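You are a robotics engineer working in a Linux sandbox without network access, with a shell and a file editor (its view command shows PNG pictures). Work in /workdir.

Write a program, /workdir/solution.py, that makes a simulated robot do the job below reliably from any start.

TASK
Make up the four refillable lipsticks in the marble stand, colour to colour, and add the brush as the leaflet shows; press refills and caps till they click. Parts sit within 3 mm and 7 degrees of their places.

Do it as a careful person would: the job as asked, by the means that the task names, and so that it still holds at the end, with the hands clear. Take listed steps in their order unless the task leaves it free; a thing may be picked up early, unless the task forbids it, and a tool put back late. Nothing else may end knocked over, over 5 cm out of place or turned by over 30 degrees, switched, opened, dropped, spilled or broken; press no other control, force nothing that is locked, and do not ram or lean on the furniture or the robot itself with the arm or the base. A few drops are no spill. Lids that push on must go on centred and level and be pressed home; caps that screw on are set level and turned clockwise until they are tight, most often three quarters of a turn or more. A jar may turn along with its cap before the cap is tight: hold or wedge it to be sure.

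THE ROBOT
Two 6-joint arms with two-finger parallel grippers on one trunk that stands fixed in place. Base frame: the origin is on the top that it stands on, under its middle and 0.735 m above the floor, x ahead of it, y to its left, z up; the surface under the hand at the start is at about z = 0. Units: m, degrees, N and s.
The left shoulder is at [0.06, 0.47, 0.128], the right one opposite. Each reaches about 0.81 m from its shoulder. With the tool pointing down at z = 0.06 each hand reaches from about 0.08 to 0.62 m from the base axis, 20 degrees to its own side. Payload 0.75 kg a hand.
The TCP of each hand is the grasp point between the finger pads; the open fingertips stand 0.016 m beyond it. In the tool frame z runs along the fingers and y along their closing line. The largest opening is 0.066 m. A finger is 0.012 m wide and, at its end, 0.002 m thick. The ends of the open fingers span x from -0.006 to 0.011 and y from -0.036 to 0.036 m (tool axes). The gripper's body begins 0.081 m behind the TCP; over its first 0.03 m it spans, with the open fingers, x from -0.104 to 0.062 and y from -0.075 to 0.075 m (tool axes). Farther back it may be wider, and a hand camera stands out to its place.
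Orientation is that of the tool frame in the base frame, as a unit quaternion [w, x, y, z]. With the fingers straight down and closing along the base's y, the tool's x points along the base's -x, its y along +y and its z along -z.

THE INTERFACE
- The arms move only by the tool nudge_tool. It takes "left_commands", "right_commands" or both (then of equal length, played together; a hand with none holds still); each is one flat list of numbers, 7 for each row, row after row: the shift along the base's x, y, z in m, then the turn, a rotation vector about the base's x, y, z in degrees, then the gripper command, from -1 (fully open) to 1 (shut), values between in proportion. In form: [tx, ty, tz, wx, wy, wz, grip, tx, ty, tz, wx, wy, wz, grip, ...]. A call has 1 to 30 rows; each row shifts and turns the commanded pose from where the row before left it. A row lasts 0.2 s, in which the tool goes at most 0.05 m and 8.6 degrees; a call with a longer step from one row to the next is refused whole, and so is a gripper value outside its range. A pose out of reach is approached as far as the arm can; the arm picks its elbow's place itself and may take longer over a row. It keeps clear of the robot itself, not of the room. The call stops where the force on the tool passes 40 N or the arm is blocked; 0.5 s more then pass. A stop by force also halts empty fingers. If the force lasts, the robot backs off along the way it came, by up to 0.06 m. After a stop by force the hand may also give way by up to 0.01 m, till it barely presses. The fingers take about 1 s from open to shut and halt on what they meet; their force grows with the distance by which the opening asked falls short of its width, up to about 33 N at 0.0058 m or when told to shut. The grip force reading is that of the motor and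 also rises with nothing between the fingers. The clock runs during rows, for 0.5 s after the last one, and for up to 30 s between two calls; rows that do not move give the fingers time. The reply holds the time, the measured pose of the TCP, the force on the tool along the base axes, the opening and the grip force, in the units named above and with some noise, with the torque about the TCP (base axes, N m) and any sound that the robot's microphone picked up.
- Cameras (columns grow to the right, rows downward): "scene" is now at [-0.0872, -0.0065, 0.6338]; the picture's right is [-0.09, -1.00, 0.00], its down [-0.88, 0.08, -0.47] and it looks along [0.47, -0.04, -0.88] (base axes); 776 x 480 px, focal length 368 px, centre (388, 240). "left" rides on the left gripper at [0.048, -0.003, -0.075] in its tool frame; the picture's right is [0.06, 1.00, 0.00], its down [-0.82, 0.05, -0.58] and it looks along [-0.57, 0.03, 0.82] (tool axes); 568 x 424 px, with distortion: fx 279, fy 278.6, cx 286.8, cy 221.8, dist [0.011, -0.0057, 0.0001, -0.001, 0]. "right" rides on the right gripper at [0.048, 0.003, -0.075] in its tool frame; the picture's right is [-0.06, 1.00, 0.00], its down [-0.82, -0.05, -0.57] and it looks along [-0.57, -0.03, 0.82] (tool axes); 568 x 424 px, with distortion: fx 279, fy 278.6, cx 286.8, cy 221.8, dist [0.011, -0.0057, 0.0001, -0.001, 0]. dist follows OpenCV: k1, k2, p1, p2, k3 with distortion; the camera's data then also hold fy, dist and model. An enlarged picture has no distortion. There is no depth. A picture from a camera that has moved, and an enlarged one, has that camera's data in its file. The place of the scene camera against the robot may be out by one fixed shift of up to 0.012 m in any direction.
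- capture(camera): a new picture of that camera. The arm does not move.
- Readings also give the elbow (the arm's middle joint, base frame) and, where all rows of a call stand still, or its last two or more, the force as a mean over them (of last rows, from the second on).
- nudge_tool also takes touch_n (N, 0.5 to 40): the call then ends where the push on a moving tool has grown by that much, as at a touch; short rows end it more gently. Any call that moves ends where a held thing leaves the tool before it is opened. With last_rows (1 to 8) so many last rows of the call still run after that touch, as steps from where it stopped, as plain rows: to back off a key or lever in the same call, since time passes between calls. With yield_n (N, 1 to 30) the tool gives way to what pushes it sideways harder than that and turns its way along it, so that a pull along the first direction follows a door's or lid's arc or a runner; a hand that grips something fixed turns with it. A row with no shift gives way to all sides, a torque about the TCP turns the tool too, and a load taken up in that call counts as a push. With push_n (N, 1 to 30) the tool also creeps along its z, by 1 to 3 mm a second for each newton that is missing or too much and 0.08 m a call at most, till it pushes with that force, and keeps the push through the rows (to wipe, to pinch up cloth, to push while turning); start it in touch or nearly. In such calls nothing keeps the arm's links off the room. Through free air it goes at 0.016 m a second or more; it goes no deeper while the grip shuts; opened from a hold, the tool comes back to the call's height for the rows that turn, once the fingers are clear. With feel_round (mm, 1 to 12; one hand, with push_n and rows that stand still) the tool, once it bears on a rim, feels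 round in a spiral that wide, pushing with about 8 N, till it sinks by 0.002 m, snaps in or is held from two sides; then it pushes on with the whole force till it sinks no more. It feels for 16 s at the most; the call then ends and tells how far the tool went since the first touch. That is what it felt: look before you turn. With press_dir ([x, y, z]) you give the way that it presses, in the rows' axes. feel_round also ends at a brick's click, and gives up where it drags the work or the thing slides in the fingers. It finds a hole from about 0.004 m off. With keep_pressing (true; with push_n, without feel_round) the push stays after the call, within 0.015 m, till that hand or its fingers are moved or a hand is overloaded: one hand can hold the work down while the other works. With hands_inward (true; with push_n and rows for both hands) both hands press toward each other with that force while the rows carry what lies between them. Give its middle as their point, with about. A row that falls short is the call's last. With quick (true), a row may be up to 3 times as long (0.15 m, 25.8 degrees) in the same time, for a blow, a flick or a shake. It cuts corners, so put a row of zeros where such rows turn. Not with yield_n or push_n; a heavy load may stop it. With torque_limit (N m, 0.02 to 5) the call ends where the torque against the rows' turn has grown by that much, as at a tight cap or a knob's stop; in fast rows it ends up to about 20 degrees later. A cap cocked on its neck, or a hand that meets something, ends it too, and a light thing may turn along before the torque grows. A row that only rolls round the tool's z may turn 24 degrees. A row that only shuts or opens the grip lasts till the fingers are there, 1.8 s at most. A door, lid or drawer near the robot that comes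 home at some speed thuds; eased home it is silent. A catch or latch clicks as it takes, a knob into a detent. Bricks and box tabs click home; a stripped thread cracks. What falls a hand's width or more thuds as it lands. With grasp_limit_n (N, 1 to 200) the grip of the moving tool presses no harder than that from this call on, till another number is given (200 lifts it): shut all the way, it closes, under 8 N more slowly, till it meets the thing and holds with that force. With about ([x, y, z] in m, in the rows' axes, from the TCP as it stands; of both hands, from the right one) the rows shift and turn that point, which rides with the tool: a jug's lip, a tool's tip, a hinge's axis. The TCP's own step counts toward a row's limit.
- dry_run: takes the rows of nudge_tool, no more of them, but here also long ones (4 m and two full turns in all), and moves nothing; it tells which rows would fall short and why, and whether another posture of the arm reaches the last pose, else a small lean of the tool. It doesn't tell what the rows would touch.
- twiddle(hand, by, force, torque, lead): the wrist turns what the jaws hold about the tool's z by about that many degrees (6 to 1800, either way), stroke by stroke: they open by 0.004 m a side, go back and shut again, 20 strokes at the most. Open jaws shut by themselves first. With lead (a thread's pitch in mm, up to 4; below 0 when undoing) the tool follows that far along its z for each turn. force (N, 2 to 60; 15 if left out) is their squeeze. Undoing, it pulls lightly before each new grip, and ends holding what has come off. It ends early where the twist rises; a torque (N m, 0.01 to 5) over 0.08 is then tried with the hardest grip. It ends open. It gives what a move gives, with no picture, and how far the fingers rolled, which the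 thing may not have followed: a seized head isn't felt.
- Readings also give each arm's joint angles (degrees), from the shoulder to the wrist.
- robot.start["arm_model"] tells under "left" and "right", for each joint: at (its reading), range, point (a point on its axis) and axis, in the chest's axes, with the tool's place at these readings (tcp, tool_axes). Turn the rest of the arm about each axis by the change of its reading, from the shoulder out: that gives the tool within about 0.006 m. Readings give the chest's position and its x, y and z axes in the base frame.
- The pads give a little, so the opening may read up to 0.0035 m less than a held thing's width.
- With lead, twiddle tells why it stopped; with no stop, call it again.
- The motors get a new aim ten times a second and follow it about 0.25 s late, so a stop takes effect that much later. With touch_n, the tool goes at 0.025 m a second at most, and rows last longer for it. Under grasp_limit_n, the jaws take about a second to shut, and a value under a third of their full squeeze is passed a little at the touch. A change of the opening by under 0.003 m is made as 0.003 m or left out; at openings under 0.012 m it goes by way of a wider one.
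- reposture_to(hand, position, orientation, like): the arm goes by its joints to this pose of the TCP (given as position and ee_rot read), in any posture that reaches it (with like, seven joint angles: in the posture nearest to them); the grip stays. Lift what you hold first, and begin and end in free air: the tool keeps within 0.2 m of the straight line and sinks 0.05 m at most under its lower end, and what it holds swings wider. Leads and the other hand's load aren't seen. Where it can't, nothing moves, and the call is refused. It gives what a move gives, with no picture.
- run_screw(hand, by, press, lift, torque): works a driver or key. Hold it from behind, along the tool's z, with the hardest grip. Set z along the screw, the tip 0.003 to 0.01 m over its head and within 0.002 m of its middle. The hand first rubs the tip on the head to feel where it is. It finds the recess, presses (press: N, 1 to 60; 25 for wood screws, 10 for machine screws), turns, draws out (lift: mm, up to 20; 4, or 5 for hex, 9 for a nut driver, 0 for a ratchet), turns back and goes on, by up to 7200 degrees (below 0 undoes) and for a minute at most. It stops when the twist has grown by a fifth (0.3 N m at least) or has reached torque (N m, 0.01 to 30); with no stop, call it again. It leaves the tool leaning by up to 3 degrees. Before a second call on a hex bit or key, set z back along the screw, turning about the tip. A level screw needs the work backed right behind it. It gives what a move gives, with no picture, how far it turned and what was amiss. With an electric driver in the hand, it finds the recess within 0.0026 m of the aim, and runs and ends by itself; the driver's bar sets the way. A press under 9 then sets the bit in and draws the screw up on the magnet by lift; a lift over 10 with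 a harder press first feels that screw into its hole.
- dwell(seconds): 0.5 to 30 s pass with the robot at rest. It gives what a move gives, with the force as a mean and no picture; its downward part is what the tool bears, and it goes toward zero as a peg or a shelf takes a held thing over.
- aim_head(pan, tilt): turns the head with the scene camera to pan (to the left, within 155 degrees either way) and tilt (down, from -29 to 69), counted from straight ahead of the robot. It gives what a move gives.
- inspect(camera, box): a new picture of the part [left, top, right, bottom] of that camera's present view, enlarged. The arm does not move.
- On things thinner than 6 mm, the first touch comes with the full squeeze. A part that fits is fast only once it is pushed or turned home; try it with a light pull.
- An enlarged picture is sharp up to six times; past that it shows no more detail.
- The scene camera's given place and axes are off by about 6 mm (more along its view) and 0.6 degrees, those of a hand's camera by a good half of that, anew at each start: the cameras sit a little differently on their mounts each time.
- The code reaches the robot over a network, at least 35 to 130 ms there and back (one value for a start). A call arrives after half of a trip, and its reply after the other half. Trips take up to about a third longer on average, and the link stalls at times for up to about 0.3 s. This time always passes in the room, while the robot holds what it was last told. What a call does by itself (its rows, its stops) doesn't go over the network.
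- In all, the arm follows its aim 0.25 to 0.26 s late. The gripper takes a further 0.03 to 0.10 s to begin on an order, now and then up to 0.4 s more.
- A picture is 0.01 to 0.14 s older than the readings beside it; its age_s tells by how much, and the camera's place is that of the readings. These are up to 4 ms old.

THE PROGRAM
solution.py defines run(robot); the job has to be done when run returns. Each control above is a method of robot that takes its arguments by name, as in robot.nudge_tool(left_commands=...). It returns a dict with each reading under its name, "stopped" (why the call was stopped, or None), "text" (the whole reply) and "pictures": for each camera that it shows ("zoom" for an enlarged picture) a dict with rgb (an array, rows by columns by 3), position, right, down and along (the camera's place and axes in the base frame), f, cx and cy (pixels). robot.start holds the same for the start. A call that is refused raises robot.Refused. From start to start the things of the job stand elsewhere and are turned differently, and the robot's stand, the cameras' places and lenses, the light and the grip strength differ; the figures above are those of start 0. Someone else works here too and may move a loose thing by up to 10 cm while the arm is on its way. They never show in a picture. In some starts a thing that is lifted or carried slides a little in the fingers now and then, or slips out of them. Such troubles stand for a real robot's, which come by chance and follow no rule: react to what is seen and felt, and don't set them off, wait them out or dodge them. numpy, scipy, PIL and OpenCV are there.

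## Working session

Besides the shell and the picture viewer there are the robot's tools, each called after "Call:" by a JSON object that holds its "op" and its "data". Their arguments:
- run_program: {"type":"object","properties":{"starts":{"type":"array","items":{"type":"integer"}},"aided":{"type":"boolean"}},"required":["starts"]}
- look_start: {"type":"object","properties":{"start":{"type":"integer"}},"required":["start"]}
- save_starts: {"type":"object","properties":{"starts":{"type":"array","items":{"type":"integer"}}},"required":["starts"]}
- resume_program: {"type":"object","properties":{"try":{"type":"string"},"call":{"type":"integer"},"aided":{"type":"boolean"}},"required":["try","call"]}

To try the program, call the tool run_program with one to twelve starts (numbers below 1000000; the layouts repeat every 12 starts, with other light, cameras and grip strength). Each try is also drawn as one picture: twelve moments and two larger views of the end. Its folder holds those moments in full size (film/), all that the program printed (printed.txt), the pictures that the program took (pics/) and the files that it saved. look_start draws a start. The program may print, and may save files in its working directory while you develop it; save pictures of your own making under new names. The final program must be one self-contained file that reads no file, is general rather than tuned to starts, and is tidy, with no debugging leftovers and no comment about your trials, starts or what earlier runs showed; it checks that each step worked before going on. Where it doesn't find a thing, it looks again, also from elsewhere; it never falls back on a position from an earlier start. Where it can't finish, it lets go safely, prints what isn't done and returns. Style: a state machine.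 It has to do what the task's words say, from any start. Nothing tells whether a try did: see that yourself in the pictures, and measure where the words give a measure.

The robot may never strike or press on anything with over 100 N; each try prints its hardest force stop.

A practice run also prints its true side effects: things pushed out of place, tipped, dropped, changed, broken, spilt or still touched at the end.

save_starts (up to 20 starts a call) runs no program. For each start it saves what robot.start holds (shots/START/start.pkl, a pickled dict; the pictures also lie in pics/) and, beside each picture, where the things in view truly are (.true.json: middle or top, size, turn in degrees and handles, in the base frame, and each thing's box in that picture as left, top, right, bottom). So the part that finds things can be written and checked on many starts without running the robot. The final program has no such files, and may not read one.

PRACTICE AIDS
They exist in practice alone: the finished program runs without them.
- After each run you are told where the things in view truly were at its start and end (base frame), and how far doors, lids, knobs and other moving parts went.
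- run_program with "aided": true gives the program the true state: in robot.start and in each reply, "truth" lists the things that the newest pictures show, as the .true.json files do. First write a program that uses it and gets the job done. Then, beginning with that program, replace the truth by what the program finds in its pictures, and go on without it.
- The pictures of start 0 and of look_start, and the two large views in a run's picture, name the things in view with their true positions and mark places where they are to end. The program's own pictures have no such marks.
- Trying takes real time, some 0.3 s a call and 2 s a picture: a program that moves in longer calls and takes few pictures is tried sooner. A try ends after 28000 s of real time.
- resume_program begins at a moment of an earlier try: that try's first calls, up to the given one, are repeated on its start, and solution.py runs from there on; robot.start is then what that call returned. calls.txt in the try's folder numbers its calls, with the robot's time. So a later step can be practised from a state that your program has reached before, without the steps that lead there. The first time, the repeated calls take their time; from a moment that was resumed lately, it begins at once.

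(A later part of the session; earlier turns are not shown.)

```bash
cd /workdir && sed -n 60,620p solution.py
```

```text
def shift(p):
    return pose(np.eye(3), p)


def spun(degrees):
    return pose(rot(Z * degrees * DEG), 0)


def levelled(T):
    """The same pose of a round part, turned about its axis till its y lies level."""
    return pose(rot(Z * heading(T[:3, 2])) @ rot(Y * angle(T[:3, 2], Z)), T[:3, 3])


def inv(T):
    return pose(T[:3, :3].T, -T[:3, :3].T @ T[:3, 3])


def apply(T, points):
    return np.asarray(points) @ T[:3, :3].T + T[:3, 3]


def nudged(T, step, pivot):
    """T shifted by step[:3] and turned by step[3:] about the pivot."""
    R = rot(step[3:])
    return pose(R, pivot + step[:3] - R @ pivot) @ T


def twist(goal, now):
    """Shift and rotation vector that take pose now to pose goal."""
    return np.r_[goal[:3, 3] - now[:3, 3], rotvec(goal[:3, :3] @ now[:3, :3].T)]


def cheapest(options):
    return min(options, key=lambda option: option[0])


def likeliest(options):
    return max(options, key=lambda option: option[0])


def heading(v):
    return float(np.arctan2(v[1], v[0]))


def wrap(a):
    return (a + np.pi) % (2 * np.pi) - np.pi


# ---------------------------------------------------------------- what the things look like

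COLOURS = ("ruby", "coral", "petal", "plum")
GOLD, BLACK, HAIR, NOTHING, OWN, SHEEN = range(4, 10)         # materials; 0 to 3 are the colours
TINTS = unit([(160, 35, 45), (200, 95, 55), (195, 105, 155), (75, 30, 75), (170, 145, 70), (1, 1, 1),
              (160, 115, 70), (1, 1, 1)])


class Edges:
    """Points on edges with their tangents, and what changes across each: the tint, and the brightness,
    either in a known sense (light) or in any sense (contrast)."""

    def __init__(self, points, tangents, tint=(0, 0, 0), light=0, contrast=0):
        count = len(points)
        self.table = np.c_[points, np.broadcast_to(tangents, (count, 3)), np.broadcast_to(tint, (count, 3)),
                           np.broadcast_to(light, count), np.broadcast_to(contrast, count)]

    @staticmethod
    def join(pieces):
        return np.vstack([piece.table for piece in pieces])


class Turned:
    """A round part. Its outline is given as (radius, height, material of the next stretch), in mm from its foot;
    edges above the height 'exact' are not the same all round and are left out."""

    def __init__(self, outline, colour=None, exact=np.inf):
        table = np.array(outline, float)
        self.r, self.z, self.exact = table[:, 0] * MM, table[:, 1] * MM, exact * MM
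        self.material = np.array([colour if m == OWN else m for m in table[:-1, 2]] + [NOTHING], int)
        self.shown = sorted(set(self.material) - {HAIR, NOTHING})
        self.radius, self.length = self.r.max(), self.z.max()
        self.inward = np.r_[np.diff(self.z) < 0, False]
        self.glossy = (self.material <= GOLD) & (self.r > 11 * MM)
        self.lacquered = self.glossy & (self.material < GOLD)
        self.middle = self.length / 2 * Z
        self.box = np.array(list(itertools.product(*[(-self.radius, self.radius)] * 2, (0, self.length))))
        self.hull = np.array([(r * np.cos(a), r * np.sin(a), z) for r, z in zip(self.r, self.z)
                              for a in np.arange(12) * np.pi / 6])

    def cast(self, eye, rays):
        """Where each ray from the eye meets the part (all in the part's frame): the depth, the outline's stretch
        (-1 for none) and how squarely the ray falls on it."""
        d = rays.reshape(-1, 1, 3)
        r0, z0, dr, dz = self.r[:-1], self.z[:-1], np.diff(self.r), np.diff(self.z)
        dz = np.where(np.abs(dz) < 2e-6, 2e-6, dz)
        slope = dr / dz
        at_eye, rate = r0 + slope * (eye[2] - z0), slope * d[..., 2]
        a = d[..., 0] ** 2 + d[..., 1] ** 2 - rate ** 2
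        b = d[..., 0] * eye[0] + d[..., 1] * eye[1] - rate * at_eye
        root = b * b - a * (eye[0] ** 2 + eye[1] ** 2 - at_eye ** 2)
        depth = np.full(a.shape, np.inf)
        for sign in (-1, 1):
            t = (-b + sign * np.sqrt(np.maximum(root, 0))) / np.where(a == 0, 1e-12, a)
            along = (eye[2] + t * d[..., 2] - z0) / dz
            depth = np.where((root >= 0) & (t > 0) & (along >= 0) & (along <= 1), np.minimum(t, depth), depth)
        first, depth, d = depth.argmin(1), depth.min(1), d[:, 0]
        out = unit(eye[:2] + np.minimum(depth, 1e3)[:, None] * d[:, :2])
        square = np.abs((unit(np.c_[out * dz[first, None], -dr[first]]) * unit(d)).sum(1))
        return [v.reshape(rays.shape[:-1]) for v in (depth, np.where(np.isfinite(depth), first, -1), square)]

    def paint(self, eye, rays):
        """The material that each ray sees. Lacquer seen at a glancing angle shows a sheen instead of its colour."""
        _, stretch, square = self.cast(eye, rays)
        return np.where(self.lacquered[stretch] & (square < 0.5), SHEEN, self.material[stretch])

    def lines(self, eye):
        """Points and tangents on the part's circles and on its flanks as seen from the eye."""
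        facing, reach = heading(eye), np.hypot(eye[0], eye[1])
        turn = facing + np.arange(48) * np.pi / 24
        out, side = np.c_[np.cos(turn), np.sin(turn), 0 * turn], np.c_[-np.sin(turn), np.cos(turn), 0 * turn]
        points = [(r * out + z * Z)[::1 if r > 4.9 * MM else 2] for r, z in zip(self.r, self.z) if r > MM]
        tangents = [side[::48 // len(circle)] for circle in points]
        for r0, r1, z0, z1 in zip(self.r, self.r[1:], self.z, self.z[1:]):
            if z1 - z0 > 2.5 * MM:
                slope = (r1 - r0) / (z1 - z0)
                spread = np.arccos(np.clip((r0 + slope * (eye[2] - z0)) / max(reach, 1e-6), -1, 1))
                share = np.linspace(0, 1, int((z1 - z0) / (1.8 * MM)) + 3)[1:-1, None]
                for a in (facing - spread, facing + spread):
                    out = np.array([np.cos(a), np.sin(a), 0])
                    run = (r1 - r0) * out + (z1 - z0) * Z
                    points.append(r0 * out + z0 * Z + share * run)
                    tangents.append(np.tile(unit(run), (len(share), 1)))
        return np.vstack(points), np.vstack(tangents)

    def edges(self, eye):
        points, tangents = self.lines(eye)
        rays = points - eye
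        across = unit(np.cross(rays, tangents)) * 0.04 * MM
        depth, stretch, square = self.cast(eye, np.array([rays - across, rays + across]))
        (a, b), sheen = self.material[stretch], self.glossy[stretch] & (square < 0.5)
        crease = (a == b) & (np.abs(square[0] - square[1]) > 0.25) & (sheen[0] != sheen[1])
        mirrored = (self.inward[stretch] & (self.material[stretch] == GOLD) & (square < 0.4)).any(0)
        unhidden = depth.max(0) > 1 - 0.4 * MM / np.linalg.norm(rays, axis=1)
        a, b = np.where(crease & sheen, NOTHING, [a, b])
        outline, dark = (a == NOTHING) | (b == NOTHING), (a == BLACK) * 1.0 - (b == BLACK)
        tint = unit(TINTS[b] - TINTS[a]) * np.where(outline, 0.5, 0.8)[:, None]
        table = Edges(points, tangents, tint, dark, np.where(outline, 0.6, 0.3) * (dark == 0)).table
        return table[(a != b) & unhidden & ~mirrored & (points[:, 2] <= self.exact)]


class Stand:
    """The top of the marble stand: x runs from the ruby socket to the brush's hole, z is up."""

    height, half_size = 26 * MM, np.array([125, 35]) * MM
    sockets = np.array([(-96, 6, 0), (-46, 6, 0), (4, 6, 0), (54, 6, 0), (100, 6, 0)]) * MM
    labels = sockets[:4] + np.array([0.1, -30.55, 0.1]) * MM
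    label_half, label_round = np.array([18.5, 6.65]) * MM, 4.4 * MM
    bores, chamfer, bevel = np.array([12.45] * 4 + [5.45]) * MM, 1.4 * MM, 0.8 * MM
    shown, middle = [0, 1, 2, 3], labels.mean(0)
    box = np.array(list(itertools.product((-120, 78), (-36, -13), (0,)))) * MM

    def paint(self, eye, rays):
        depth = -eye[2] / np.minimum(rays[..., 2], -1e-6)
        spot = eye[:2] + depth[..., None] * rays[..., :2]
        material = np.full(depth.shape, NOTHING)
        for colour, label in enumerate(self.labels):
            beyond = np.maximum(np.abs(spot - label[:2]) - self.label_half + self.label_round, 0)
            material[np.linalg.norm(beyond, axis=-1) < self.label_round] = colour
        return material

    def edges(self, eye):
        pieces = []
        (a, b), r = self.label_half - self.label_round, self.label_round
        along = np.linspace(-a, a, 12)[:, None] * X - (b + r) * Y
        turn = np.array([-65, -40, -15, 0, 0, 15, 40, 65]) * DEG
        corner = np.c_[a + r * np.cos(turn), np.repeat([-b, b], 4) + r * np.sin(turn), 0 * turn]
        for label, tint in zip(self.labels, TINTS):
            for k in (1, -1):
                pieces.append(Edges(label + k * along, -k * X, -unit(TINTS[NOTHING] - tint), -0.3))
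                pieces.append(Edges(label + k * corner, k * np.c_[np.sin(turn), -np.cos(turn), 0 * turn],
                                    -unit(TINTS[NOTHING] - tint), -0.3))
        turn = np.arange(24) * np.pi / 12
        out, side = np.c_[np.cos(turn), np.sin(turn), 0 * turn], np.c_[-np.sin(turn), np.cos(turn), 0 * turn]
        for socket, bore in zip(self.sockets, self.bores):
            pieces.append(Edges(socket + (bore + self.chamfer) * out, side, light=1))
            pieces.append(Edges(socket + bore * out - self.chamfer * Z, side, light=1))
        wood = unit(TINTS[GOLD] - TINTS[NOTHING])
        for k in (1, -1):
            for normal, run, (reach, half) in ((Y, -X, self.half_size[::-1]), (X, Y, self.half_size)):
                if k * normal @ eye < reach:
                    spots = np.arange(4 * MM - half, half - 3 * MM, 4 * MM)[:, None] * run + k * reach * normal
                    pieces.append(Edges(spots - self.bevel * Z, k * run, wood, -0.5))
        return Edges.join(pieces)


class Fingers:
    """The outlines of the two fingertips in the tool's frame, at a given opening."""

    middle = np.array([3.5, 0, 16]) * MM

    def __init__(self, gap):
        self.gap = gap
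        finger = [(x, y + gap / 2 / MM, 16 - s) for s in (0, 8, 16, 26, 40, 60)
                  for x in (-1.5 - 0.36 * s, 3.5 - 0.08 * s, 8.5 + 0.192 * s) for y in (0.1 * s, 1.6 + 0.46 * s)]
        self.wedges = [np.array(finger) * [MM, k * MM, MM] for k in (1, -1)]
        self.hulls = [np.vstack([wedge, np.array([(x, k * (60 + gap / 2 / MM), -44) for x in (-23, 20)]) * MM])
                      for wedge, k in zip(self.wedges, (1, -1))]

    def edges(self, eye=None):
        front, back = np.array([8.5, -0.1, 16]) * MM, np.array([-1.5, -0.1, 16]) * MM
        outer, inner = np.array([0.192, 0.46, -1]), np.array([-0.36, 0.101, -1])
        share = np.linspace(0.05, 1, 16)[:, None]
        points = np.vstack([front + 1.63 * MM * Y + 26 * MM * share * outer,
                            front + share[1:-1] * (back - front), back + 36 * MM * share * inner])
        tangents = np.repeat([-unit(outer), -X, unit(inner)], (16, 14, 16), axis=0)
        return Edges.join(Edges((points + self.gap / 2 * Y) * [1, k, 1], k * tangents * [1, k, 1], light=1)
                          for k in (1, -1))


OUTLINES = {
    "case": [(0, 0, OWN), (11.5, 0, OWN), (11.9, 0.4, OWN), (11.9, 26.4, GOLD), (11.85, 29.5, GOLD), (11.4, 30, GOLD),
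             (10.5, 30, GOLD), (9, 28.4, OWN), (8.8, 28, OWN), (8.8, 14, OWN), (0, 14, OWN)],
    "refill": [(0, 0, OWN), (7.3, 0, OWN), (8.5, 1.2, OWN), (8.5, 15.4, GOLD), (8.5, 40.6, GOLD), (7.55, 42.4, OWN),
               (6.4, 42.4, OWN), (6.4, 49, OWN), (3, 55, OWN), (0, 56, OWN)],
    "cap": [(0, 44, OWN), (9, 44, OWN), (9, 1.4, GOLD), (10.5, 0, GOLD), (11.6, 0, GOLD), (12, 0.4, GOLD),
            (12, 3.9, OWN), (12, 46.1, OWN), (11.1, 47, OWN), (7.55, 47.2, GOLD), (6.25, 47.2, OWN), (0, 47.2, OWN)],
    "brush": [(0, 0, BLACK), (3.8, 0, BLACK), (5, 1.2, BLACK), (5, 87.7, GOLD), (4.8, 87.7, GOLD), (3.65, 110, GOLD),
              (2.3, 110, HAIR), (2.75, 116, HAIR), (0.7, 126, HAIR), (0, 126, HAIR)],
}
STAND = Stand()


def shape_of(kind, colour):
    return Turned(OUTLINES[kind], colour, exact={"refill": 42.5, "brush": 110}.get(kind, np.inf))


# ---------------------------------------------------------------- pictures

WHITES = ((1, 1, 1), (0.95, 1, 1.05), (1.05, 1, 0.95))        # tried on a camera whose colour cast isn't known yet


def ramp(x, middle, width):
    return np.clip((x - middle) / width + 0.5, 0, 1)


def band(x, low, high, width):
    return ramp(x, low, width) * ramp(-x, -high, width)


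def tint_of(rgb):
    return 300 * rgb / (np.linalg.norm(rgb, axis=-1, keepdims=True) + 30)


def likeness(table, change, tint):
    """How much changes of colour and of tint (point, place, channel) look like each point's expected edge."""
    return (np.einsum("nmc,nc->nm", tint, table[:, 6:9]) + table[:, 9:10] * change.sum(2) / np.sqrt(3)
            + table[:, 10:11] * np.linalg.norm(change, axis=2))


class View:
    """One picture with its lens and its camera's white. Poses handed to it are in the camera's frame."""

    def __init__(self, picture, white=(1, 1, 1)):
        self.rgb = picture["rgb"]
        self.size = np.array(self.rgb.shape[1::-1])
        self.image = cv2.GaussianBlur(self.rgb / np.float32(white), (0, 0), 0.7)
        self.hidden = np.zeros(self.rgb.shape[:2], np.uint8)
        self.ground = shift(10 * Z) @ pose(rot(np.pi * X), 0)      # edges under this frame's x-y plane are ignored
        self.f, self.centre = picture["f"], np.array([picture["cx"], picture["cy"]]) - 0.5
        axes = np.array([picture[k] for k in ("right", "down", "along")]).T
        self.given = pose(Rotation.from_matrix(axes).as_matrix(), picture["position"])
        hue, vivid, value = cv2.split(cv2.cvtColor(self.image / 255, cv2.COLOR_RGB2HSV))
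        hue = (hue + 180) % 360 - 180
        lit, bright = ramp(vivid * value, 0.02, 0.02), ramp(vivid * value, 0.05, 0.03)
        split = -31 - 9 * ramp(value, 0.45, 0.2)              # petal grows redder in the shade, and so does plum
        self.maps = [band(hue, -12, 6, 6) * ramp(vivid, 0.48, 0.16) * bright,
                     band(hue, 6, 28, 6) * ramp(vivid, 0.4, 0.12) * bright,
                     band(hue, split, -11, 6) * band(vivid, 0.15, 0.75, 0.1) * bright,
                     band(hue, -95, split, 8) * ramp(vivid, 0.22, 0.14) * lit * ramp(-value, -0.65, 0.2),
                     band(hue, 34, 62, 6) * ramp(vivid, 0.3, 0.12) * lit,
                     ramp(-value, -0.24, 0.1)]

    def project(self, points):
        points = np.asarray(points)
        return points[..., :2] / np.maximum(points[..., 2:], 5 * MM) * self.f + self.centre

    def rays(self, pixels):
        flat = (np.asarray(pixels, float) - self.centre) / self.f
        return np.concatenate([flat, np.ones_like(flat[..., :1])], -1)

    def holds(self, pixels, margin=4):
        return ((pixels > margin) & (pixels < self.size - 1 - margin)).all(-1)

    def normals(self, points, tangents):
        pixels = self.project(points)
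        run = unit(self.project(points + 1e-5 * tangents) - pixels)
        return pixels, run[:, ::-1] * [-1, 1]

    def find_edges(self, pixels, normals, table, reach):
< truncated lines 299-308 >
... 1:-1], slope[:, 2:]
        peaks = strength * ((here > before) & (here >= after) & (strength > 1) & (np.abs(steps[1:-1]) <= reach))
        best = np.argsort(-peaks, axis=1)[:, :3]
        before, here, after, peaks = (np.take_along_axis(a, best, 1) for a in (before, here, after, peaks))
        return steps[1:-1][best] + 0.25 * (before - after) / np.minimum(before - 2 * here + after, -1e-3), peaks

    def paint(self, shape, T, pixels):
        back = inv(T)
        return shape.paint(back[:3, 3], self.rays(pixels) @ back[:3, :3].T)

    def match(self, shape, T, radius):
        """Slide the shape's colours over the picture by up to radius (m). Returns their best overlap and that pose."""
        middle = apply(T, shape.middle)
        if middle[2] < 20 * MM:
            return 0.0, T
        per_mm = self.f * MM / middle[2]
        step = max(1, round(0.9 * per_mm))
        rim, reach = int(np.ceil(2.5 * per_mm / step)), int(np.ceil(radius / MM * per_mm / step))
        corners, cells = self.project(apply(T, shape.box)) / step, self.size // step
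        low = np.maximum(corners.min(0).astype(int) - rim, -reach)
        high = np.minimum(corners.max(0).astype(int) + rim + 2, cells + reach)
        if (high - low).min() < 3:
            return 0.0, T
        grid = np.stack(np.meshgrid(*map(np.arange, low, high)), -1)
        painted = self.paint(shape, T, (grid + 0.5) * step - 0.5)
        around = cv2.dilate(np.float32(painted != NOTHING), np.ones((2 * rim + 1, 2 * rim + 1))) * (painted != SHEEN)
        start, stop = np.clip(low - reach, 0, cells), np.clip(high + reach, 0, cells)
        if (stop - start).min() < 1:
            return 0.0, T
        pad = list(zip(start - low + reach, high + reach - stop))[::-1]
        overlap, total, weights = 0, 1e-3, [np.float32(painted == m) for m in shape.shown]
        for material, wanted in zip(shape.shown, weights):
            cut = self.maps[material][start[1] * step:stop[1] * step, start[0] * step:stop[0] * step]
            seen = np.pad(cv2.resize(cut, tuple(stop - start), interpolation=cv2.INTER_AREA), pad)
            share = 1 / np.sqrt(wanted.sum() + 0.05 * around.sum() + 1)
            overlap += 2 * share * cv2.matchTemplate(seen, wanted, cv2.TM_CCORR)
            total += share * (cv2.matchTemplate(seen, around, cv2.TM_CCORR) + wanted.sum())
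        _, score, _, best = cv2.minMaxLoc(overlap / total)
        return score, shift(np.r_[(np.array(best) - reach) * step * middle[2] / self.f, 0]) @ T

    def purity(self, shape, T):
        """How much of the colour seen where the shape should be coloured is the right one."""
        corners = self.project(apply(T, shape.box))
        low, high = np.clip([corners.min(0), corners.max(0)], 0, self.size - 1).astype(int)
        columns, rows = (v.ravel() for v in np.meshgrid(*(np.arange(a, b + 1, 3) for a, b in zip(low, high))))
        painted = self.paint(shape, T, np.c_[columns, rows])
        counted = (painted < GOLD) & (self.hidden[rows, columns] == 0)
        seen = np.array([layer[rows, columns] for layer in self.maps[:GOLD]]) * counted
        return float(((seen * (painted == np.arange(GOLD)[:, None])).sum() + 2) / (seen.sum() + 2))

    def hide(self, bodies):
        """From now on ignore edges behind these convex bodies, each given by its points."""
        self.hidden = np.zeros_like(self.hidden)
        for points in bodies:
            if points[:, 2].max() > 10 * MM:
                hull = cv2.convexHull(np.int32(np.clip(self.project(points), -5000, 5000)))
                cv2.fillConvexPoly(self.hidden, hull, 1)
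                cv2.polylines(self.hidden, [hull], True, 1, 7)

    def shows(self, points):
        pixels = self.project(points)
        columns, rows = np.clip(pixels, 0, self.size - 1).astype(int).T
        return (self.holds(pixels) & (points[:, 2] > 20 * MM) & (self.hidden[rows, columns] == 0)
                & ((points - self.ground[:3, 3]) @ self.ground[:3, 2] > 0))

    def erase(self, points, materials, margin):
        """Take these materials out of the picture within a margin (m) of a convex body, given by its points."""
        if points[:, 2].min() > 10 * MM:
            hull = cv2.convexHull(np.int32(np.clip(self.project(points), -5000, 5000)))
            for material in materials:
                cv2.fillConvexPoly(self.maps[material], hull, 0)
                cv2.polylines(self.maps[material], [hull], True, 0, int(2 * margin * self.f / points[:, 2].mean()) + 1)

    def search(self, shape, guesses, radius):
        """The best match over several guesses at the pose."""
        _, T = likeliest(self.match(shape, T, radius) for T in guesses)
        return self.match(shape, T, min(radius, 5 * MM))

    def snap(self, shape, T, across, along):
        """Of all shifts up to these distances across and along the line of sight, the three that fit best."""
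        table, middle = shape.edges(inv(T)[:3, 3]), apply(T, shape.middle)
        table = table[self.shows(apply(T, table[:, :3]))]
        points = apply(T, table[:, :3])
        if len(points) < 20 or middle[2] < 20 * MM:
            return [T]
        normals = self.normals(points, table[:, 3:6] @ T[:3, :3].T)[1][:, None]
        cell = max(0.6 * MM, 1.2 * middle[2] / self.f)
        blur = 0.6 * cell * self.f / middle[2]
        grid = np.array(np.meshgrid(*(np.arange(-round(r / d), round(r / d) + 1) * d for r, d in
                                      ((across, cell), (across, cell), (along, 4 * cell))), indexing="ij"))
        shifts = grid.reshape(3, -1).T @ np.array([X, Y, unit(middle)])
        pixels, image = self.project(points[:, None] + shifts), cv2.GaussianBlur(self.image, (0, 0), blur)
        a, b = ([cv2.remap(layer, np.float32(pixels + k * blur * normals), None, cv2.INTER_LINEAR,
                           borderMode=cv2.BORDER_REPLICATE) for layer in (image, tint_of(image))] for k in (-1, 1))
        strength = likeness(table, b[0] - a[0], b[1] - a[1])
        score = (strength / (np.abs(strength) + 25)).sum(0).reshape(grid.shape[1:])
        peaks = (score * (score == maximum_filter(score, 3))).ravel()
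        return [shift(shifts[k]) @ T for k in np.argsort(-peaks)[:3]]

    def locate(self, shape, T, across, along, trust, prior=None):
        """The shape's exact pose near T, and the share of its edges that are seen there."""
        scale, prior = self.f * MM / max(apply(T, shape.middle)[2], 30 * MM), T if prior is None else prior
        reaches = np.array([1.2, 0.8, 0.5, 0.25]) * scale + 2
        return max((self.fit(shape, start, reaches, trust, prior)
                    for start in self.snap(shape, T, across, along)), key=lambda found: found[1])

    def fit(self, shape, T, reaches, trust, prior=None):
        """Draw the shape's edges onto those of the picture, looking less far (reaches, pixels) in each round.

        trust (6 x 6) holds the pose to the prior, as a shift of the shape's middle and a turn about it. Dark flanks
        that run along the line of sight mirror their background and look thinner; that is a seventh unknown.
        Returns the pose and the share of edges that fit."""
        prior, share, trust = T if prior is None else prior, 0.0, block_diag(trust, 1)
        for reach in reaches:
            table = shape.edges(inv(T)[:3, 3])
            points, pivot = apply(T, table[:, :3]), apply(T, shape.middle)
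            use = self.shows(points)
            if use.sum() < 20:
                return T, 0.0
            table, points, tangents = table[use], points[use], table[use, 3:6] @ T[:3, :3].T
            pixels, normals = self.normals(points, tangents)
            offsets, strength = self.find_edges(pixels, normals, table, reach)
            pull = np.c_[normals, -(normals * (pixels - self.centre)).sum(1) / self.f] * self.f / points[:, 2:]
            end_on = (unit(points) * tangents).sum(1) ** 2
            J, length = np.c_[pull, np.cross(points - pivot, pull), table[:, 9] * end_on ** 4], np.sqrt(1.01 - end_on)
            merit = strength / (strength + 5) * np.sqrt(strength / (strength.max(1, keepdims=True) + 1e-6))
            drift = np.r_[pivot - apply(prior, shape.middle), twist(T, prior)[3:], 0]
            step = np.zeros(7)
            for spread in np.geomspace(0.6 * reach, max(0.55, 0.15 * reach), 7):
                likely = merit * np.exp(-0.5 * ((offsets - (J @ step)[:, None]) / spread) ** 2)
                likely /= likely.sum(1, keepdims=True) + 0.15
                weighted = J.T * length * 0.25 / spread ** 2
                step = np.linalg.solve(weighted * likely.sum(1) @ J + trust,
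                                       weighted @ (likely * offsets).sum(1) - trust @ drift)
            T, share = nudged(T, step[:6], pivot), float(np.average(likely.sum(1) > 0.4, weights=length))
        return T, share


def trust(position, turn, frame=np.eye(3)):
    """Weights for a pose known to within these shifts (mm) and turns (degrees) along the frame's axes."""
    weights = np.zeros((6, 6))
    weights[:3, :3] = frame / (np.ones(3) * position * MM) ** 2 @ frame.T
    weights[3:, 3:] = frame / (np.ones(3) * turn * DEG) ** 2 @ frame.T
    return weights


def find_fingers(view, tool, gap):
    """The tool's pose in its camera's frame, from the fingertips in the picture."""
    fingers = Fingers(gap)
    table = fingers.edges()
    bright = cv2.GaussianBlur(np.log(view.image.mean(2) + 15), (0, 0), 2)
    shifts = np.array(list(itertools.product(np.arange(-12, 12.1, 0.8), np.arange(-12, 12.1, 0.8),
                                             np.arange(-14, 14.1, 2)))) * MM
    points = apply(tool, table[::2, :3])
    normals = view.normals(points, table[::2, 3:6] @ tool[:3, :3].T)[1]
    pixels = np.float32(view.project(points + shifts[:, None]))
    outside, inside = (cv2.remap(bright, pixels + np.float32(k * normals), None, cv2.INTER_LINEAR,
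                                 borderMode=cv2.BORDER_REPLICATE) for k in (4, -4))
    start = shift(shifts[np.clip(outside - inside, -0.6, 0.6).sum(1).argmax()]) @ tool
    return view.fit(fingers, start, (7, 4, 2.5), trust(10, 0.3), prior=tool)


def find_held(view, shape, tool, before):
    """A part between the fingers, which may have slid or swung from its pose before: how well it fits, and its pose."""
    closing, pads, weights = tool[:3, 1], apply(tool, 8 * MM * Z), trust([5, 1, 5], [1, 3, 1], tool[:3, :3])
    reaches = np.array([1.2, 0.8, 0.5, 0.25]) * view.f * MM / norm(pads) + 2

    def fitted(T):
        for _ in range(4):
            start, (T, share) = T, view.locate(shape, T, 3 * MM, 6 * MM, weights)
            if norm(twist(T, start)[:3]) < 0.7 * MM:
                break
        swung = [nudged(T, np.r_[0, 0, 0, turn * MM / shape.length * closing], apply(T, 0.75 * shape.length * Z))
                 for turn in (-8, -4, 4, 8)]
        return likeliest([(share, T)] + [view.fit(shape, start, reaches, weights)[::-1] for start in swung])

    best = fitted(before)
    if best[0] < 0.8:
        starts = [nudged(before, np.r_[-slide * before[:3, 2], turn * DEG * closing], pads)
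                  for slide in np.arange(-10, 21, 10) * MM for turn in range(-40, 41, 8)]
        starts.sort(key=lambda start: -view.match(shape, start, 3 * MM)[0])
        best = likeliest([best] + [(share - 0.05, T) for share, T in map(fitted, starts[:4])])
    return best


def find_stand(view, T, radius, tilt=5):
    """The stand near pose T, whose tilt is good to so many degrees: by its edges or, if they don't fit within a
    centimetre, by its labels within the radius. Returns its pose and how well it fits, from 0 to 1."""
    middle, weights = apply(T, STAND.middle), trust(30, [tilt, tilt, 5], T[:3, :3])
    reaches = np.array([2.5, 1.5, 0.8, 0.3, 0]) * view.f * MM / max(middle[2], 80 * MM) + 2

    def fitted(start):
        found, share = view.fit(STAND, start, reaches, weights)
        return found, share * view.purity(STAND, found)

    best = max(map(fitted, [T] + view.snap(STAND, T, 8 * MM, 6 * MM)), key=lambda found: found[1])
    if best[1] < 0.6:
        guesses = [nudged(T, np.r_[depth * radius * unit(middle), spin * DEG * T[:3, 2]], middle)
                   for spin in (-7, -3.5, 0, 3.5, 7) for depth in (-0.5, -0.25, 0, 0.25, 0.5)]
        best = max(best, fitted(view.search(STAND, guesses, radius)[1]), key=lambda found: found[1])
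    return best


# ---------------------------------------------------------------- finding things on the table

def stitch(tiles):
    """One picture from enlarged parts of the same view."""
    spots = np.array([[tiles[0][key] - tile[key] for key in ("cx", "cy")] for tile in tiles])
    width, height = (spots.max(0) + tiles[0]["rgb"].shape[1::-1]).astype(int) - 1
    rgb = np.zeros((height, width, 3), np.uint8)
    for tile, spot in zip(tiles, spots):
        cv2.warpAffine(tile["rgb"], np.c_[np.eye(2), spot], (width, height), rgb, borderMode=cv2.BORDER_TRANSPARENT)
    return dict(tiles[0], rgb=rgb)


def at_height(camera, point, height):
    """Where the line of sight through the point meets this height."""
    eye = camera[:3, 3]
    return eye + (point - eye) * (height - eye[2]) / min(point[2] - eye[2], -1e-3)


def blobs(view, camera, material, height, least):
    """Places at this height behind the patches of a material that cover the least area (square mm), largest first."""
    mask = cv2.morphologyEx(np.uint8(view.maps[material] > 0.5), cv2.MORPH_CLOSE, np.ones((5, 5), np.uint8))
    _, _, stats, middles = cv2.connectedComponentsWithStats(mask)
    found = []
    for area, pixel in zip(stats[1:, cv2.CC_STAT_AREA], middles[1:]):
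        place = at_height(camera, apply(camera, view.rays(pixel)), height)
        size = area * (apply(inv(camera), place)[2] / view.f / MM) ** 2
        if least < size < 3000 and on_table(place):
            found.append((size, place))
    return [place for _, place in sorted(found, key=lambda blob: -blob[0])]


def on_table(place):
    return -0.13 < place[0] < 0.55 and abs(place[1]) < 0.5


def spot_stand(view, camera, known):
    """The stand near a known pose, or else anywhere, from pairs of its labels: how well it fits, and its pose."""
    back, guesses = inv(camera), []
    T, share = (back, 0) if known is None else find_stand(view, back @ known, 25 * MM)
    if share < 0.6:
        spots = [blobs(view, camera, colour, STAND.height, 100) for colour in range(4)]
        for i, j in itertools.combinations(range(4), 2):
            for a, b in itertools.product(spots[i], spots[j]):
                if abs(norm(b - a) / norm(STAND.labels[j] - STAND.labels[i]) - 1) < 0.12:
                    R = rot(Z * heading(b - a))
                    guesses.append(view.match(STAND, back @ pose(R, a - R @ STAND.labels[i]), 5 * MM))
    for _, guess in sorted(guesses, key=lambda match: -match[0])[:4]:
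        if share < 0.6:
            share, T = likeliest([(share, T), find_stand(view, guess, 10 * MM)[::-1]])
    return share, camera @ T
```

```bash
cd /workdir && cat src/find.py | sed -n 50,160p; cat src/table.py; cat dev.py
```

```text
        if share < 0.6:
            share, T = likeliest([(share, T), find_stand(view, guess, 10 * MM)[::-1]])
    return share, camera @ T


def marble_white(view, T):
    """The colour that the camera gives to white, from the stand's top (T: its pose in the camera's frame)."""
    spots = np.array(list(itertools.product(np.arange(-120, 121, 4), np.arange(-14, 32, 4), (0,)))) * MM
    pixels = view.project(apply(T, spots))
    columns, rows = pixels[view.holds(pixels)].astype(int).T
    colours = view.rgb[rows, columns] + 1.0
    unclipped = colours.max(1) < 250
    colours = colours[unclipped] if unclipped.sum() > 30 else colours
    colours = colours[colours.min(1) >= np.percentile(colours.min(1), 60)]
    return tuple(np.median(colours / colours.mean(1, keepdims=True), axis=0))


def spot_easel(view, camera):
    """The foot of the leaflet's board, a white strip with bare table before it and at its ends; x runs backward."""
    cell = 4 * MM
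    plan = np.stack(np.meshgrid(np.arange(0.1, 0.6, cell), np.arange(-0.55, 0.55, cell), 0), -1)[:, :, 0]
    image = np.minimum(view.image, view.image.max((0, 1)).min())                  # keeps overexposed things white
    blue = cv2.remap(cv2.GaussianBlur(image[..., 2] / (image.sum(2) + 1), (0, 0), 2),
                     np.float32(view.project(apply(inv(camera), plan))), None, cv2.INTER_LINEAR)
    white = ramp(blue, 0.32, 0.012)
    offsets = np.stack(np.meshgrid(*[np.arange(-64, 65) * cell] * 2), -1)
    best = (0.3, None)
    for turn in np.arange(-40, 41, 2) * DEG:
        back, side = (offsets @ rot(Z * turn)[:2, :2]).transpose(2, 0, 1)
        strip, before = np.abs(back - 0.01) < 0.01, np.abs(back + 0.01) < 0.01
        zones = [(strip & piece, before & piece) for piece in (np.abs(side - s) < 0.07 for s in (-0.14, 0, 0.14))]
        zones += [(strip & (np.abs(side - s * 0.19) < 0.02), strip & (np.abs(side - s * 0.23) < 0.02)) for s in (1, -1)]
        contrasts = [cv2.filter2D(white, -1, np.float32(a / a.sum() - b / b.sum())) for a, b in zones]
        _, score, _, (i, j) = cv2.minMaxLoc((np.min(contrasts, 0) + np.mean(contrasts, 0)) / 2)
        best = likeliest([best, (score, pose(rot(Z * turn), plan[j, i]))])
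    return best[1]


def resting(shape, *tilts):
    """Poses of a part that touches the table with its middle over the origin, tilted so far either way about y."""
    poses = [pose(R, -R @ shape.middle) for R in (rot(Y * tilt * DEG) for tilt in {*tilts, *np.negative(tilts)})]
    return [shift(-apply(P, shape.hull)[:, 2].min() * Z) @ P for P in poses]


def attitudes(shape):
    """The ways in which a part can rest on the table, as poses with its middle over the origin."""
    steps = 12 if shape.length < 0.1 else 36
    turns = [rot(Z * turn) @ rot(Y * np.pi / 2) for turn in np.arange(steps) * 2 * np.pi / steps]
    turns += [np.eye(3), rot(X * np.pi)] if shape.length < 0.1 else []
    return [pose(R, (shape.radius if abs(R[2, 2]) < 0.5 else shape.length / 2) * Z - R @ shape.middle) for R in turns]


def quality(view, shape, T, share):
    return float(np.sqrt(max(share * view.match(shape, T, MM)[0] * view.purity(shape, T), 0)))


def refine(view, camera, shape, P, rise, turn):
    """Fit a resting part near pose P, whose height and heading are good to rise (mm) and turn (degrees).
    Returns how well it fits, from 0 to 1, and its pose."""
    back = inv(camera)
    weights = trust([10, 10, rise], [1.5, 1.5, turn], back[:3, :3])
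    T, share = view.locate(shape, back @ P, 3 * MM, 2 * rise * MM, weights)
    return quality(view, shape, T, share), camera @ T


def laid(camera, shape, place, floor, ways):
    """Poses of a part that rests at the floor's height in each of these ways, in the line of sight through a place."""
    heights = [floor + apply(A, shape.middle)[2] for A in ways]
    return [shift(at_height(camera, place, height) + (floor - height) * Z) @ A for A, height in zip(ways, heights)]


def sight(view, camera, shape, guesses, radius, rise):
    """The likeliest pose within the radius of one of the guesses, whose heights are good to rise (mm), and its fit."""
    matches, weights = [], np.array([10.0, 10.0, rise]) ** -2
    for P in guesses:
        score, T = view.match(shape, inv(camera) @ P, radius)
        middle = apply(camera @ T, shape.middle)
        ray = middle - camera[:3, 3]
        slide = (apply(P, shape.middle) - middle) @ (weights * ray) / (ray @ (weights * ray))
        matches.append((score + 0.05 * (P[2, 2] > 0.5), shift(slide * ray) @ camera @ T))
    matches.sort(key=lambda match: -match[0])
    return likeliest(refine(view, camera, shape, P, rise, 12) if score > 0.3 else (0, P) for score, P in matches[:3])


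def discern(view, camera, shape, place):
    """The part near a place, however it lies or leans: how well it fits, from 0 to 1, and its pose."""
    back, guesses = inv(camera), []
    outward = unit(place - camera[:3, 3])
    tilts, step = ((0, 20, 40, 65, 90, 120, 180), 20) if shape.length < 0.1 else ((0, 30, 60, 76, 90, 104), 10)
    for tilt in tilts:
        for turn in range(0, 360, 360 if tilt % 180 == 0 else step * (1 + (tilt < 45))):
            R = rot(Z * turn * DEG) @ rot(Y * tilt * DEG)
            guesses.append(view.match(shape, back @ pose(R, place - R @ shape.middle), 20 * MM))
    guesses.sort(key=lambda guess: -guess[0])
    best = (0, None)
    for _, T in guesses[:8]:
        depths = [back @ shift(depth * MM * outward) @ camera @ T for depth in (-14, -7, 0, 7, 14)]
        _, T = view.search(shape, depths, 5 * MM)
        for _ in range(2):
            T, share = view.locate(shape, T, 3 * MM, 8 * MM, trust(10, 8))
        best = likeliest([best, (quality(view, shape, T, share), camera @ T)])
    return best


def spots_of(view, camera, material, least=20):
    """Places, at least 20 mm apart, where the material shows."""
    places = []
    for place in blobs(view, camera, material, 20 * MM, least):
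        if all(norm(place - other) > 20 * MM for other in places):
            places.append(place)
    return places


# ---------------------------------------------------------------- what is known of the table

class Table:
    """The stand, the leaflet's easel and the parts, and the plans for moving a hand among them."""

    def __init__(self, hands):
        self.hands, self.stand, self.easel = hands, None, None
        self.due = []                                         # the parts of the leaflet's present step that are left
        self.parts, below = [], [None] * 4
        for kind, sockets in (("case", (3, 2, 1, 0)), ("refill", (0, 1, 2, 3)), ("cap", (3, 2, 1, 0))):
            for socket in sockets:
                below[socket] = Part(kind, socket, below[socket])
                self.parts.append(below[socket])
        self.parts.append(Part("brush", 4))

    def placed(self):
        return [part for part in self.parts if part.pose is not None]

    def move_stand(self, stand):
        self.stand = pose(rot(Z * heading(stand[:3, 0])), [*stand[:2, 3], STAND.height])
        for part in self.parts:
            if part.seated:
                part.pose = part.place(self.stand)

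    def on_stand(self, place):
        return (np.abs(apply(inv(self.stand), place)[:2]) < STAND.half_size).all()

    def is_free(self, place, room=0.0):
        """Whether a place is neither within this room of a known part nor part of the leaflet's pictures."""
        back, side, _ = (-1, 0, 0) if self.easel is None else apply(inv(self.easel), place)
        return ((back < -0.01 or abs(side) > 0.22 + 0.5 * back)
                and all(part.solid.distance(place) > room for part in self.placed()))

    def erase(self, view, camera, margin, also=(), but=None):
        """Take the colours of the labels and of the known parts out of a picture, and there also these others."""
        for colour, label in enumerate(STAND.labels):
            corners = label + np.array(list(itertools.product((-1, 1), (-1, 1), (0,)))) * [*STAND.label_half, 0]
            view.erase(apply(inv(camera) @ self.stand, corners), [colour, *also], margin)
        for part in self.placed():
            if part is not but:
                view.erase(apply(inv(camera), part.hull), [part.marker, GOLD, *also], margin)

    def solids(self, but=None, floor=0.0):
        """Everything that a hand must keep clear of."""
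        solids = [Solid(shift((floor - 1) * Z), 1, 2), Solid(pose(rot(-14 * DEG * Y), 0), 0.7, 0.055)]
        solids += [Solid(shift(hand.chain.points[0] * [1, 1, 0]), 0.2, 0.06) for hand in self.hands]
        if self.stand is not None:
            solids.append(Solid(self.stand @ shift(-STAND.height * Z), STAND.height, half=STAND.half_size))
        if self.easel is not None:
            solids.append(Solid(self.easel @ pose(rot(30 * DEG * Y), 0) @ shift(0.04 * X), 0.31, half=(0.05, 0.215)))
        return solids + [part.solid for part in self.placed() if part is not but]

    def raised(self, T, load=None):
        """The pose over T at which the hand, and its load (points in the tool's frame), clear every part."""
        top = max([part.hull[:, 2].max() for part in self.placed()] + [0.05])
        points = np.vstack([GRIPPER, Fingers.middle] + ([] if load is None else [load]))
        return shift(max(top + 0.02 - apply(T, points)[:, 2].min(), 0) * Z) @ T

    def blockers(self, hand, tool, gap, load=None):
        """What hides the stand from the hand's camera at this pose of the tool, in the camera's frame."""
        bodies = Fingers(gap).hulls + ([] if load is None else [load])
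        bodies += [apply(inv(tool), part.hull) for part in self.placed() if self.on_stand(part.middle)]
        return [apply(hand.mount, points) for points in bodies]

    def best_pick(self, hand, part, P, held):
        """The cheapest way to take the part from pose P into this hold: its cost and the tool's pose. The hand may
        roll about a lying part, with one fingertip on the floor, so that the other wedges in beside an obstacle."""
        floor, upright, options = min(FLOOR, apply(P, part.shape.hull)[:, 2].min()), abs(P[2, 2]) > 0.7, []
        for spin in range(0, 360, 20) if upright else (0, 180, 22, -22, 158, -158):
            T, rolled = P @ spun(spin) @ inv(held), not upright and spin % 180 > 0
            solids = self.solids(part, floor - 4 * MM * rolled)
            cost = 2 * rolled + part.mistrust(T) + sum(crowding(way, part.opening, solids) for way in (T, T @ FAR))
            if cost <= HOPELESS:
                cost += strain(hand, T) + strain(hand, self.raised(T @ FAR))
            options.append((cost, T))
        return cheapest(options)

    def best_drops(self, hand, part, held, poses):
        """The twelve cheapest of these poses to bring the held part to, as costs and poses."""
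        solids, options = self.solids(part), []
        for P in poses:
            T = P @ inv(held)
            cost = part.mistrust(T) + sum(crowding(way, part.width + 10 * MM, solids) for way in (T, T @ FAR))
            cost += sum(shortfall(solid.distance(apply(P, part.shape.hull)).min(), 2 * MM, 15 * MM)
                        for solid in solids[1:] if not self.on_stand(P[:3, 3]))
            if cost < HOPELESS:
                cost += strain(hand, T) + strain(hand, self.raised(T, apply(held, part.shape.hull)))
            options.append((cost, P))
        return sorted(options, key=lambda option: option[0])[:12]

    def stand_shown(self, hand, part, held, P):
        """How many of the stand's edge points the hand's camera sees well with the part over its seat P."""
        tool = shift((part.kind.mouths[0] - part.kind.home + 4 * MM) * Z) @ P @ inv(held)
        stand = hand.mount @ inv(tool) @ self.stand
        hand.lens.hide(self.blockers(hand, tool, part.width, apply(held, part.shape.hull)))
        eye = inv(stand)[:3, 3]
        return hand.lens.shows(apply(stand, STAND.edges(eye)[:, :3])).sum() * ramp(eye[2], 45 * MM, 30 * MM)

    def best_use(self, hand, part, held):
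        """Where the part is best taken in this hold: home, or to bare table to be gripped better, standing, lying or,
        if it is upside down, so tilted that it topples. Returns the cost, its pose there, and whether that is home."""
        seats = [part.place(self.stand) @ spun(spin) for spin in range(0, 360, 15) if part in self.due]
        best = (np.inf, None, False)
        for cost, P in self.best_drops(hand, part, held, seats):
            best = cheapest([best, (cost + shortfall(self.stand_shown(hand, part, held, P), 40, 200), P, True)])
        spots = [shift(spot) @ spun(spin) for spot in apply(self.stand, SPARE) for spin in range(0, 360, 30)]
        if best[0] > 5 and not part.is_brush:
            cost, P = self.best_drops(hand, part, held, spots)[0]
            best = cheapest([best, (cost + 5, P, False)])
        if best[0] > 9:
            inverted, regrip = held[2, 2] > 0.5, part.hold(55 if part.is_brush else 43, part.shape.radius < 10 * MM)
            lying = [spot @ way for spot in spots for way in resting(part.shape, 120 if inverted else 90)]
            for cost, P in self.best_drops(hand, part, held, lying):
                pick = 0 if inverted else self.best_pick(hand, part, P, regrip)[0]
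                best = cheapest([best, (cost + 9 + pick, P, False)])
        return best

    def best_grip(self, part):
        """The cost of the best way to pick the part up, the hand for it, and the tool's pose in the part's frame."""
        best = (np.inf, None, None)
        for hand in self.hands:
            if norm((part.middle - hand.chain.points[0])[:2]) < 0.68:
                for cost, held in part.holds():
                    if cost < best[0]:
                        pick, T = self.best_pick(hand, part, part.pose, held)
                        if cost + pick < min(best[0], HOPELESS):
                            use = 0 if part.seated else self.best_use(hand, part, held)[0]
                            best = cheapest([best, (cost + pick + use, hand, inv(part.pose) @ T)])
        return best

    def hindrance(self, part, cost):
        """The loose neighbour that makes gripping the part cost this much, or None."""
        loose = [(other.solid.distance(part.hull).min(), other) for other in self.placed()
                 if other is not part and not other.seated and other.tries < MOST_TRIES - 4]
        other = cheapest([(50 * MM, None)] + loose)[1]
        if other is None or cost > HOPELESS:
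            return other
        kept, other.pose = other.pose, None
        saved, other.pose = cost - self.best_grip(part)[0], kept
        return other if saved > 6 else None

    def best_lookout(self, part):
        """The hand that looks down on a part most easily (with the brush across its picture), and its pose."""
        solids, over = self.solids(), shift(part.middle + (0.06 + 0.5 * part.shape.length) * Z)
        poses = [self.raised(over @ spun(spin) @ pose(DOWN, 0)) for spin in range(0, 360, 30)]
        return cheapest((crowding(T, hand.widest, solids) + strain(hand, T) + norm(part.middle - hand.chain.points[0])
                         + 2 * part.is_brush * (T[:3, 0] @ part.pose[:3, 2]) ** 2, hand, T)
                        for hand in self.hands for T in poses)[1:]
import pickle,json,glob,os,sys,time
for _f in ('geom','shapes','vision','find','arm','plan','table','job'):
    if os.path.exists(f'/workdir/src/{_f}.py'): exec(compile(open(f'/workdir/src/{_f}.py').read(),f'src/{_f}.py','exec'))
np.set_printoptions(precision=2,suppress=True,linewidth=200)
U=np.array([MM,MM,MM,DEG,DEG,DEG])
def qR(q): return Rotation.from_quat([q[1],q[2],q[3],q[0]]).as_matrix()
def drawv(view,s=1.5,trace=None,text=''):
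    im=cv2.resize(view.rgb[...,::-1],None,fx=s,fy=s,interpolation=cv2.INTER_CUBIC)
    px,w=trace or getattr(view,'trace',([],[]))
    for p,k in zip(px,w):
        cv2.circle(im,tuple(int(v) for v in np.round(np.clip((p+0.5)*s-0.5,-9999,9999)*16)),16,(0,255,0) if k>0.4 else (255,0,255),-1,cv2.LINE_AA,4)
    cv2.putText(im,text,(3,im.shape[0]-6),0,0.5,(0,255,255),1,cv2.LINE_AA)
    return im
from plot import *
def loadpic(f):
    d=json.load(open(f[:-4]+'.json'));d['rgb']=cv2.imread(f)[...,::-1].copy();return d
def truth_of(k):
    tr=json.load(open(f'/workdir/shots/{k%12}/pics/000_scene.true.json'))
    return tr if isinstance(tr,list) else tr['things']
import zlib
def recs(run): 
    return pickle.load(open(glob.glob(f'/workdir/runs/{run}*/recs.pkl')[0],'rb'))
def rec_view(run,r):
    d=glob.glob(f'/workdir/runs/{run}*')[0]
    v=View(loadpic(pic_file(d,r['n'])),r['white'])
    v.hidden=np.unpackbits(np.frombuffer(zlib.decompress(r['hidden']),np.uint8))[:v.hidden.size].reshape(v.hidden.shape)
    v.ground=r.get('ground',v.ground)
    return v
def rec_shape(r):
    if r['tag']=='stand': return STAND
    n=r['part'].split();return shape_of(n[-1],COLOURS.index(n[0]) if len(n)>1 else 4)
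def overlay(v,shape,T,crop=None,size=300,text='',dots=True):
    t=shape.edges(inv(T)[:3,3]);p=apply(T,t[:,:3]);px=v.project(p[v.shows(p)])
    im=np.clip(v.rgb[...,::-1].astype(float)*1.0,0,255).astype(np.uint8)
    if crop:
        m=v.project(apply(T,shape.middle));s=size/crop;M=np.array([[s,0,size/2-m[0]*s],[0,s,size/2-m[1]*s]]);sz=(size,size)
    else: s=size/568;M=np.array([[s,0,0],[0,s,0]]);sz=(size,int(424*s))
    im=cv2.warpAffine(im,M,sz,flags=cv2.INTER_CUBIC)
    for q in px*s+M[:,2]:
        if dots: cv2.circle(im,tuple(int(x) for x in np.round(q*16)),12,(0,255,0),-1,cv2.LINE_AA,4)
    cv2.putText(im,text,(3,im.shape[0]-6),0,0.45,(0,255,255),1,cv2.LINE_AA);return im
def pic_file(d,n):
    calls=[l.split() for l in open(d+'/calls.txt')]
    files=sorted(glob.glob(d+'/pics/*_zoom.png'),key=lambda f:int(os.path.basename(f).split('_')[0]))
    off=next((int(c[0])-1 for c in calls if c[-1]=='capture'),0)
    ins=[int(c[0])-off for c in calls if c[-1]=='inspect']
    return files[len(files)-1-sum(1 for c in ins if c>n)]
```

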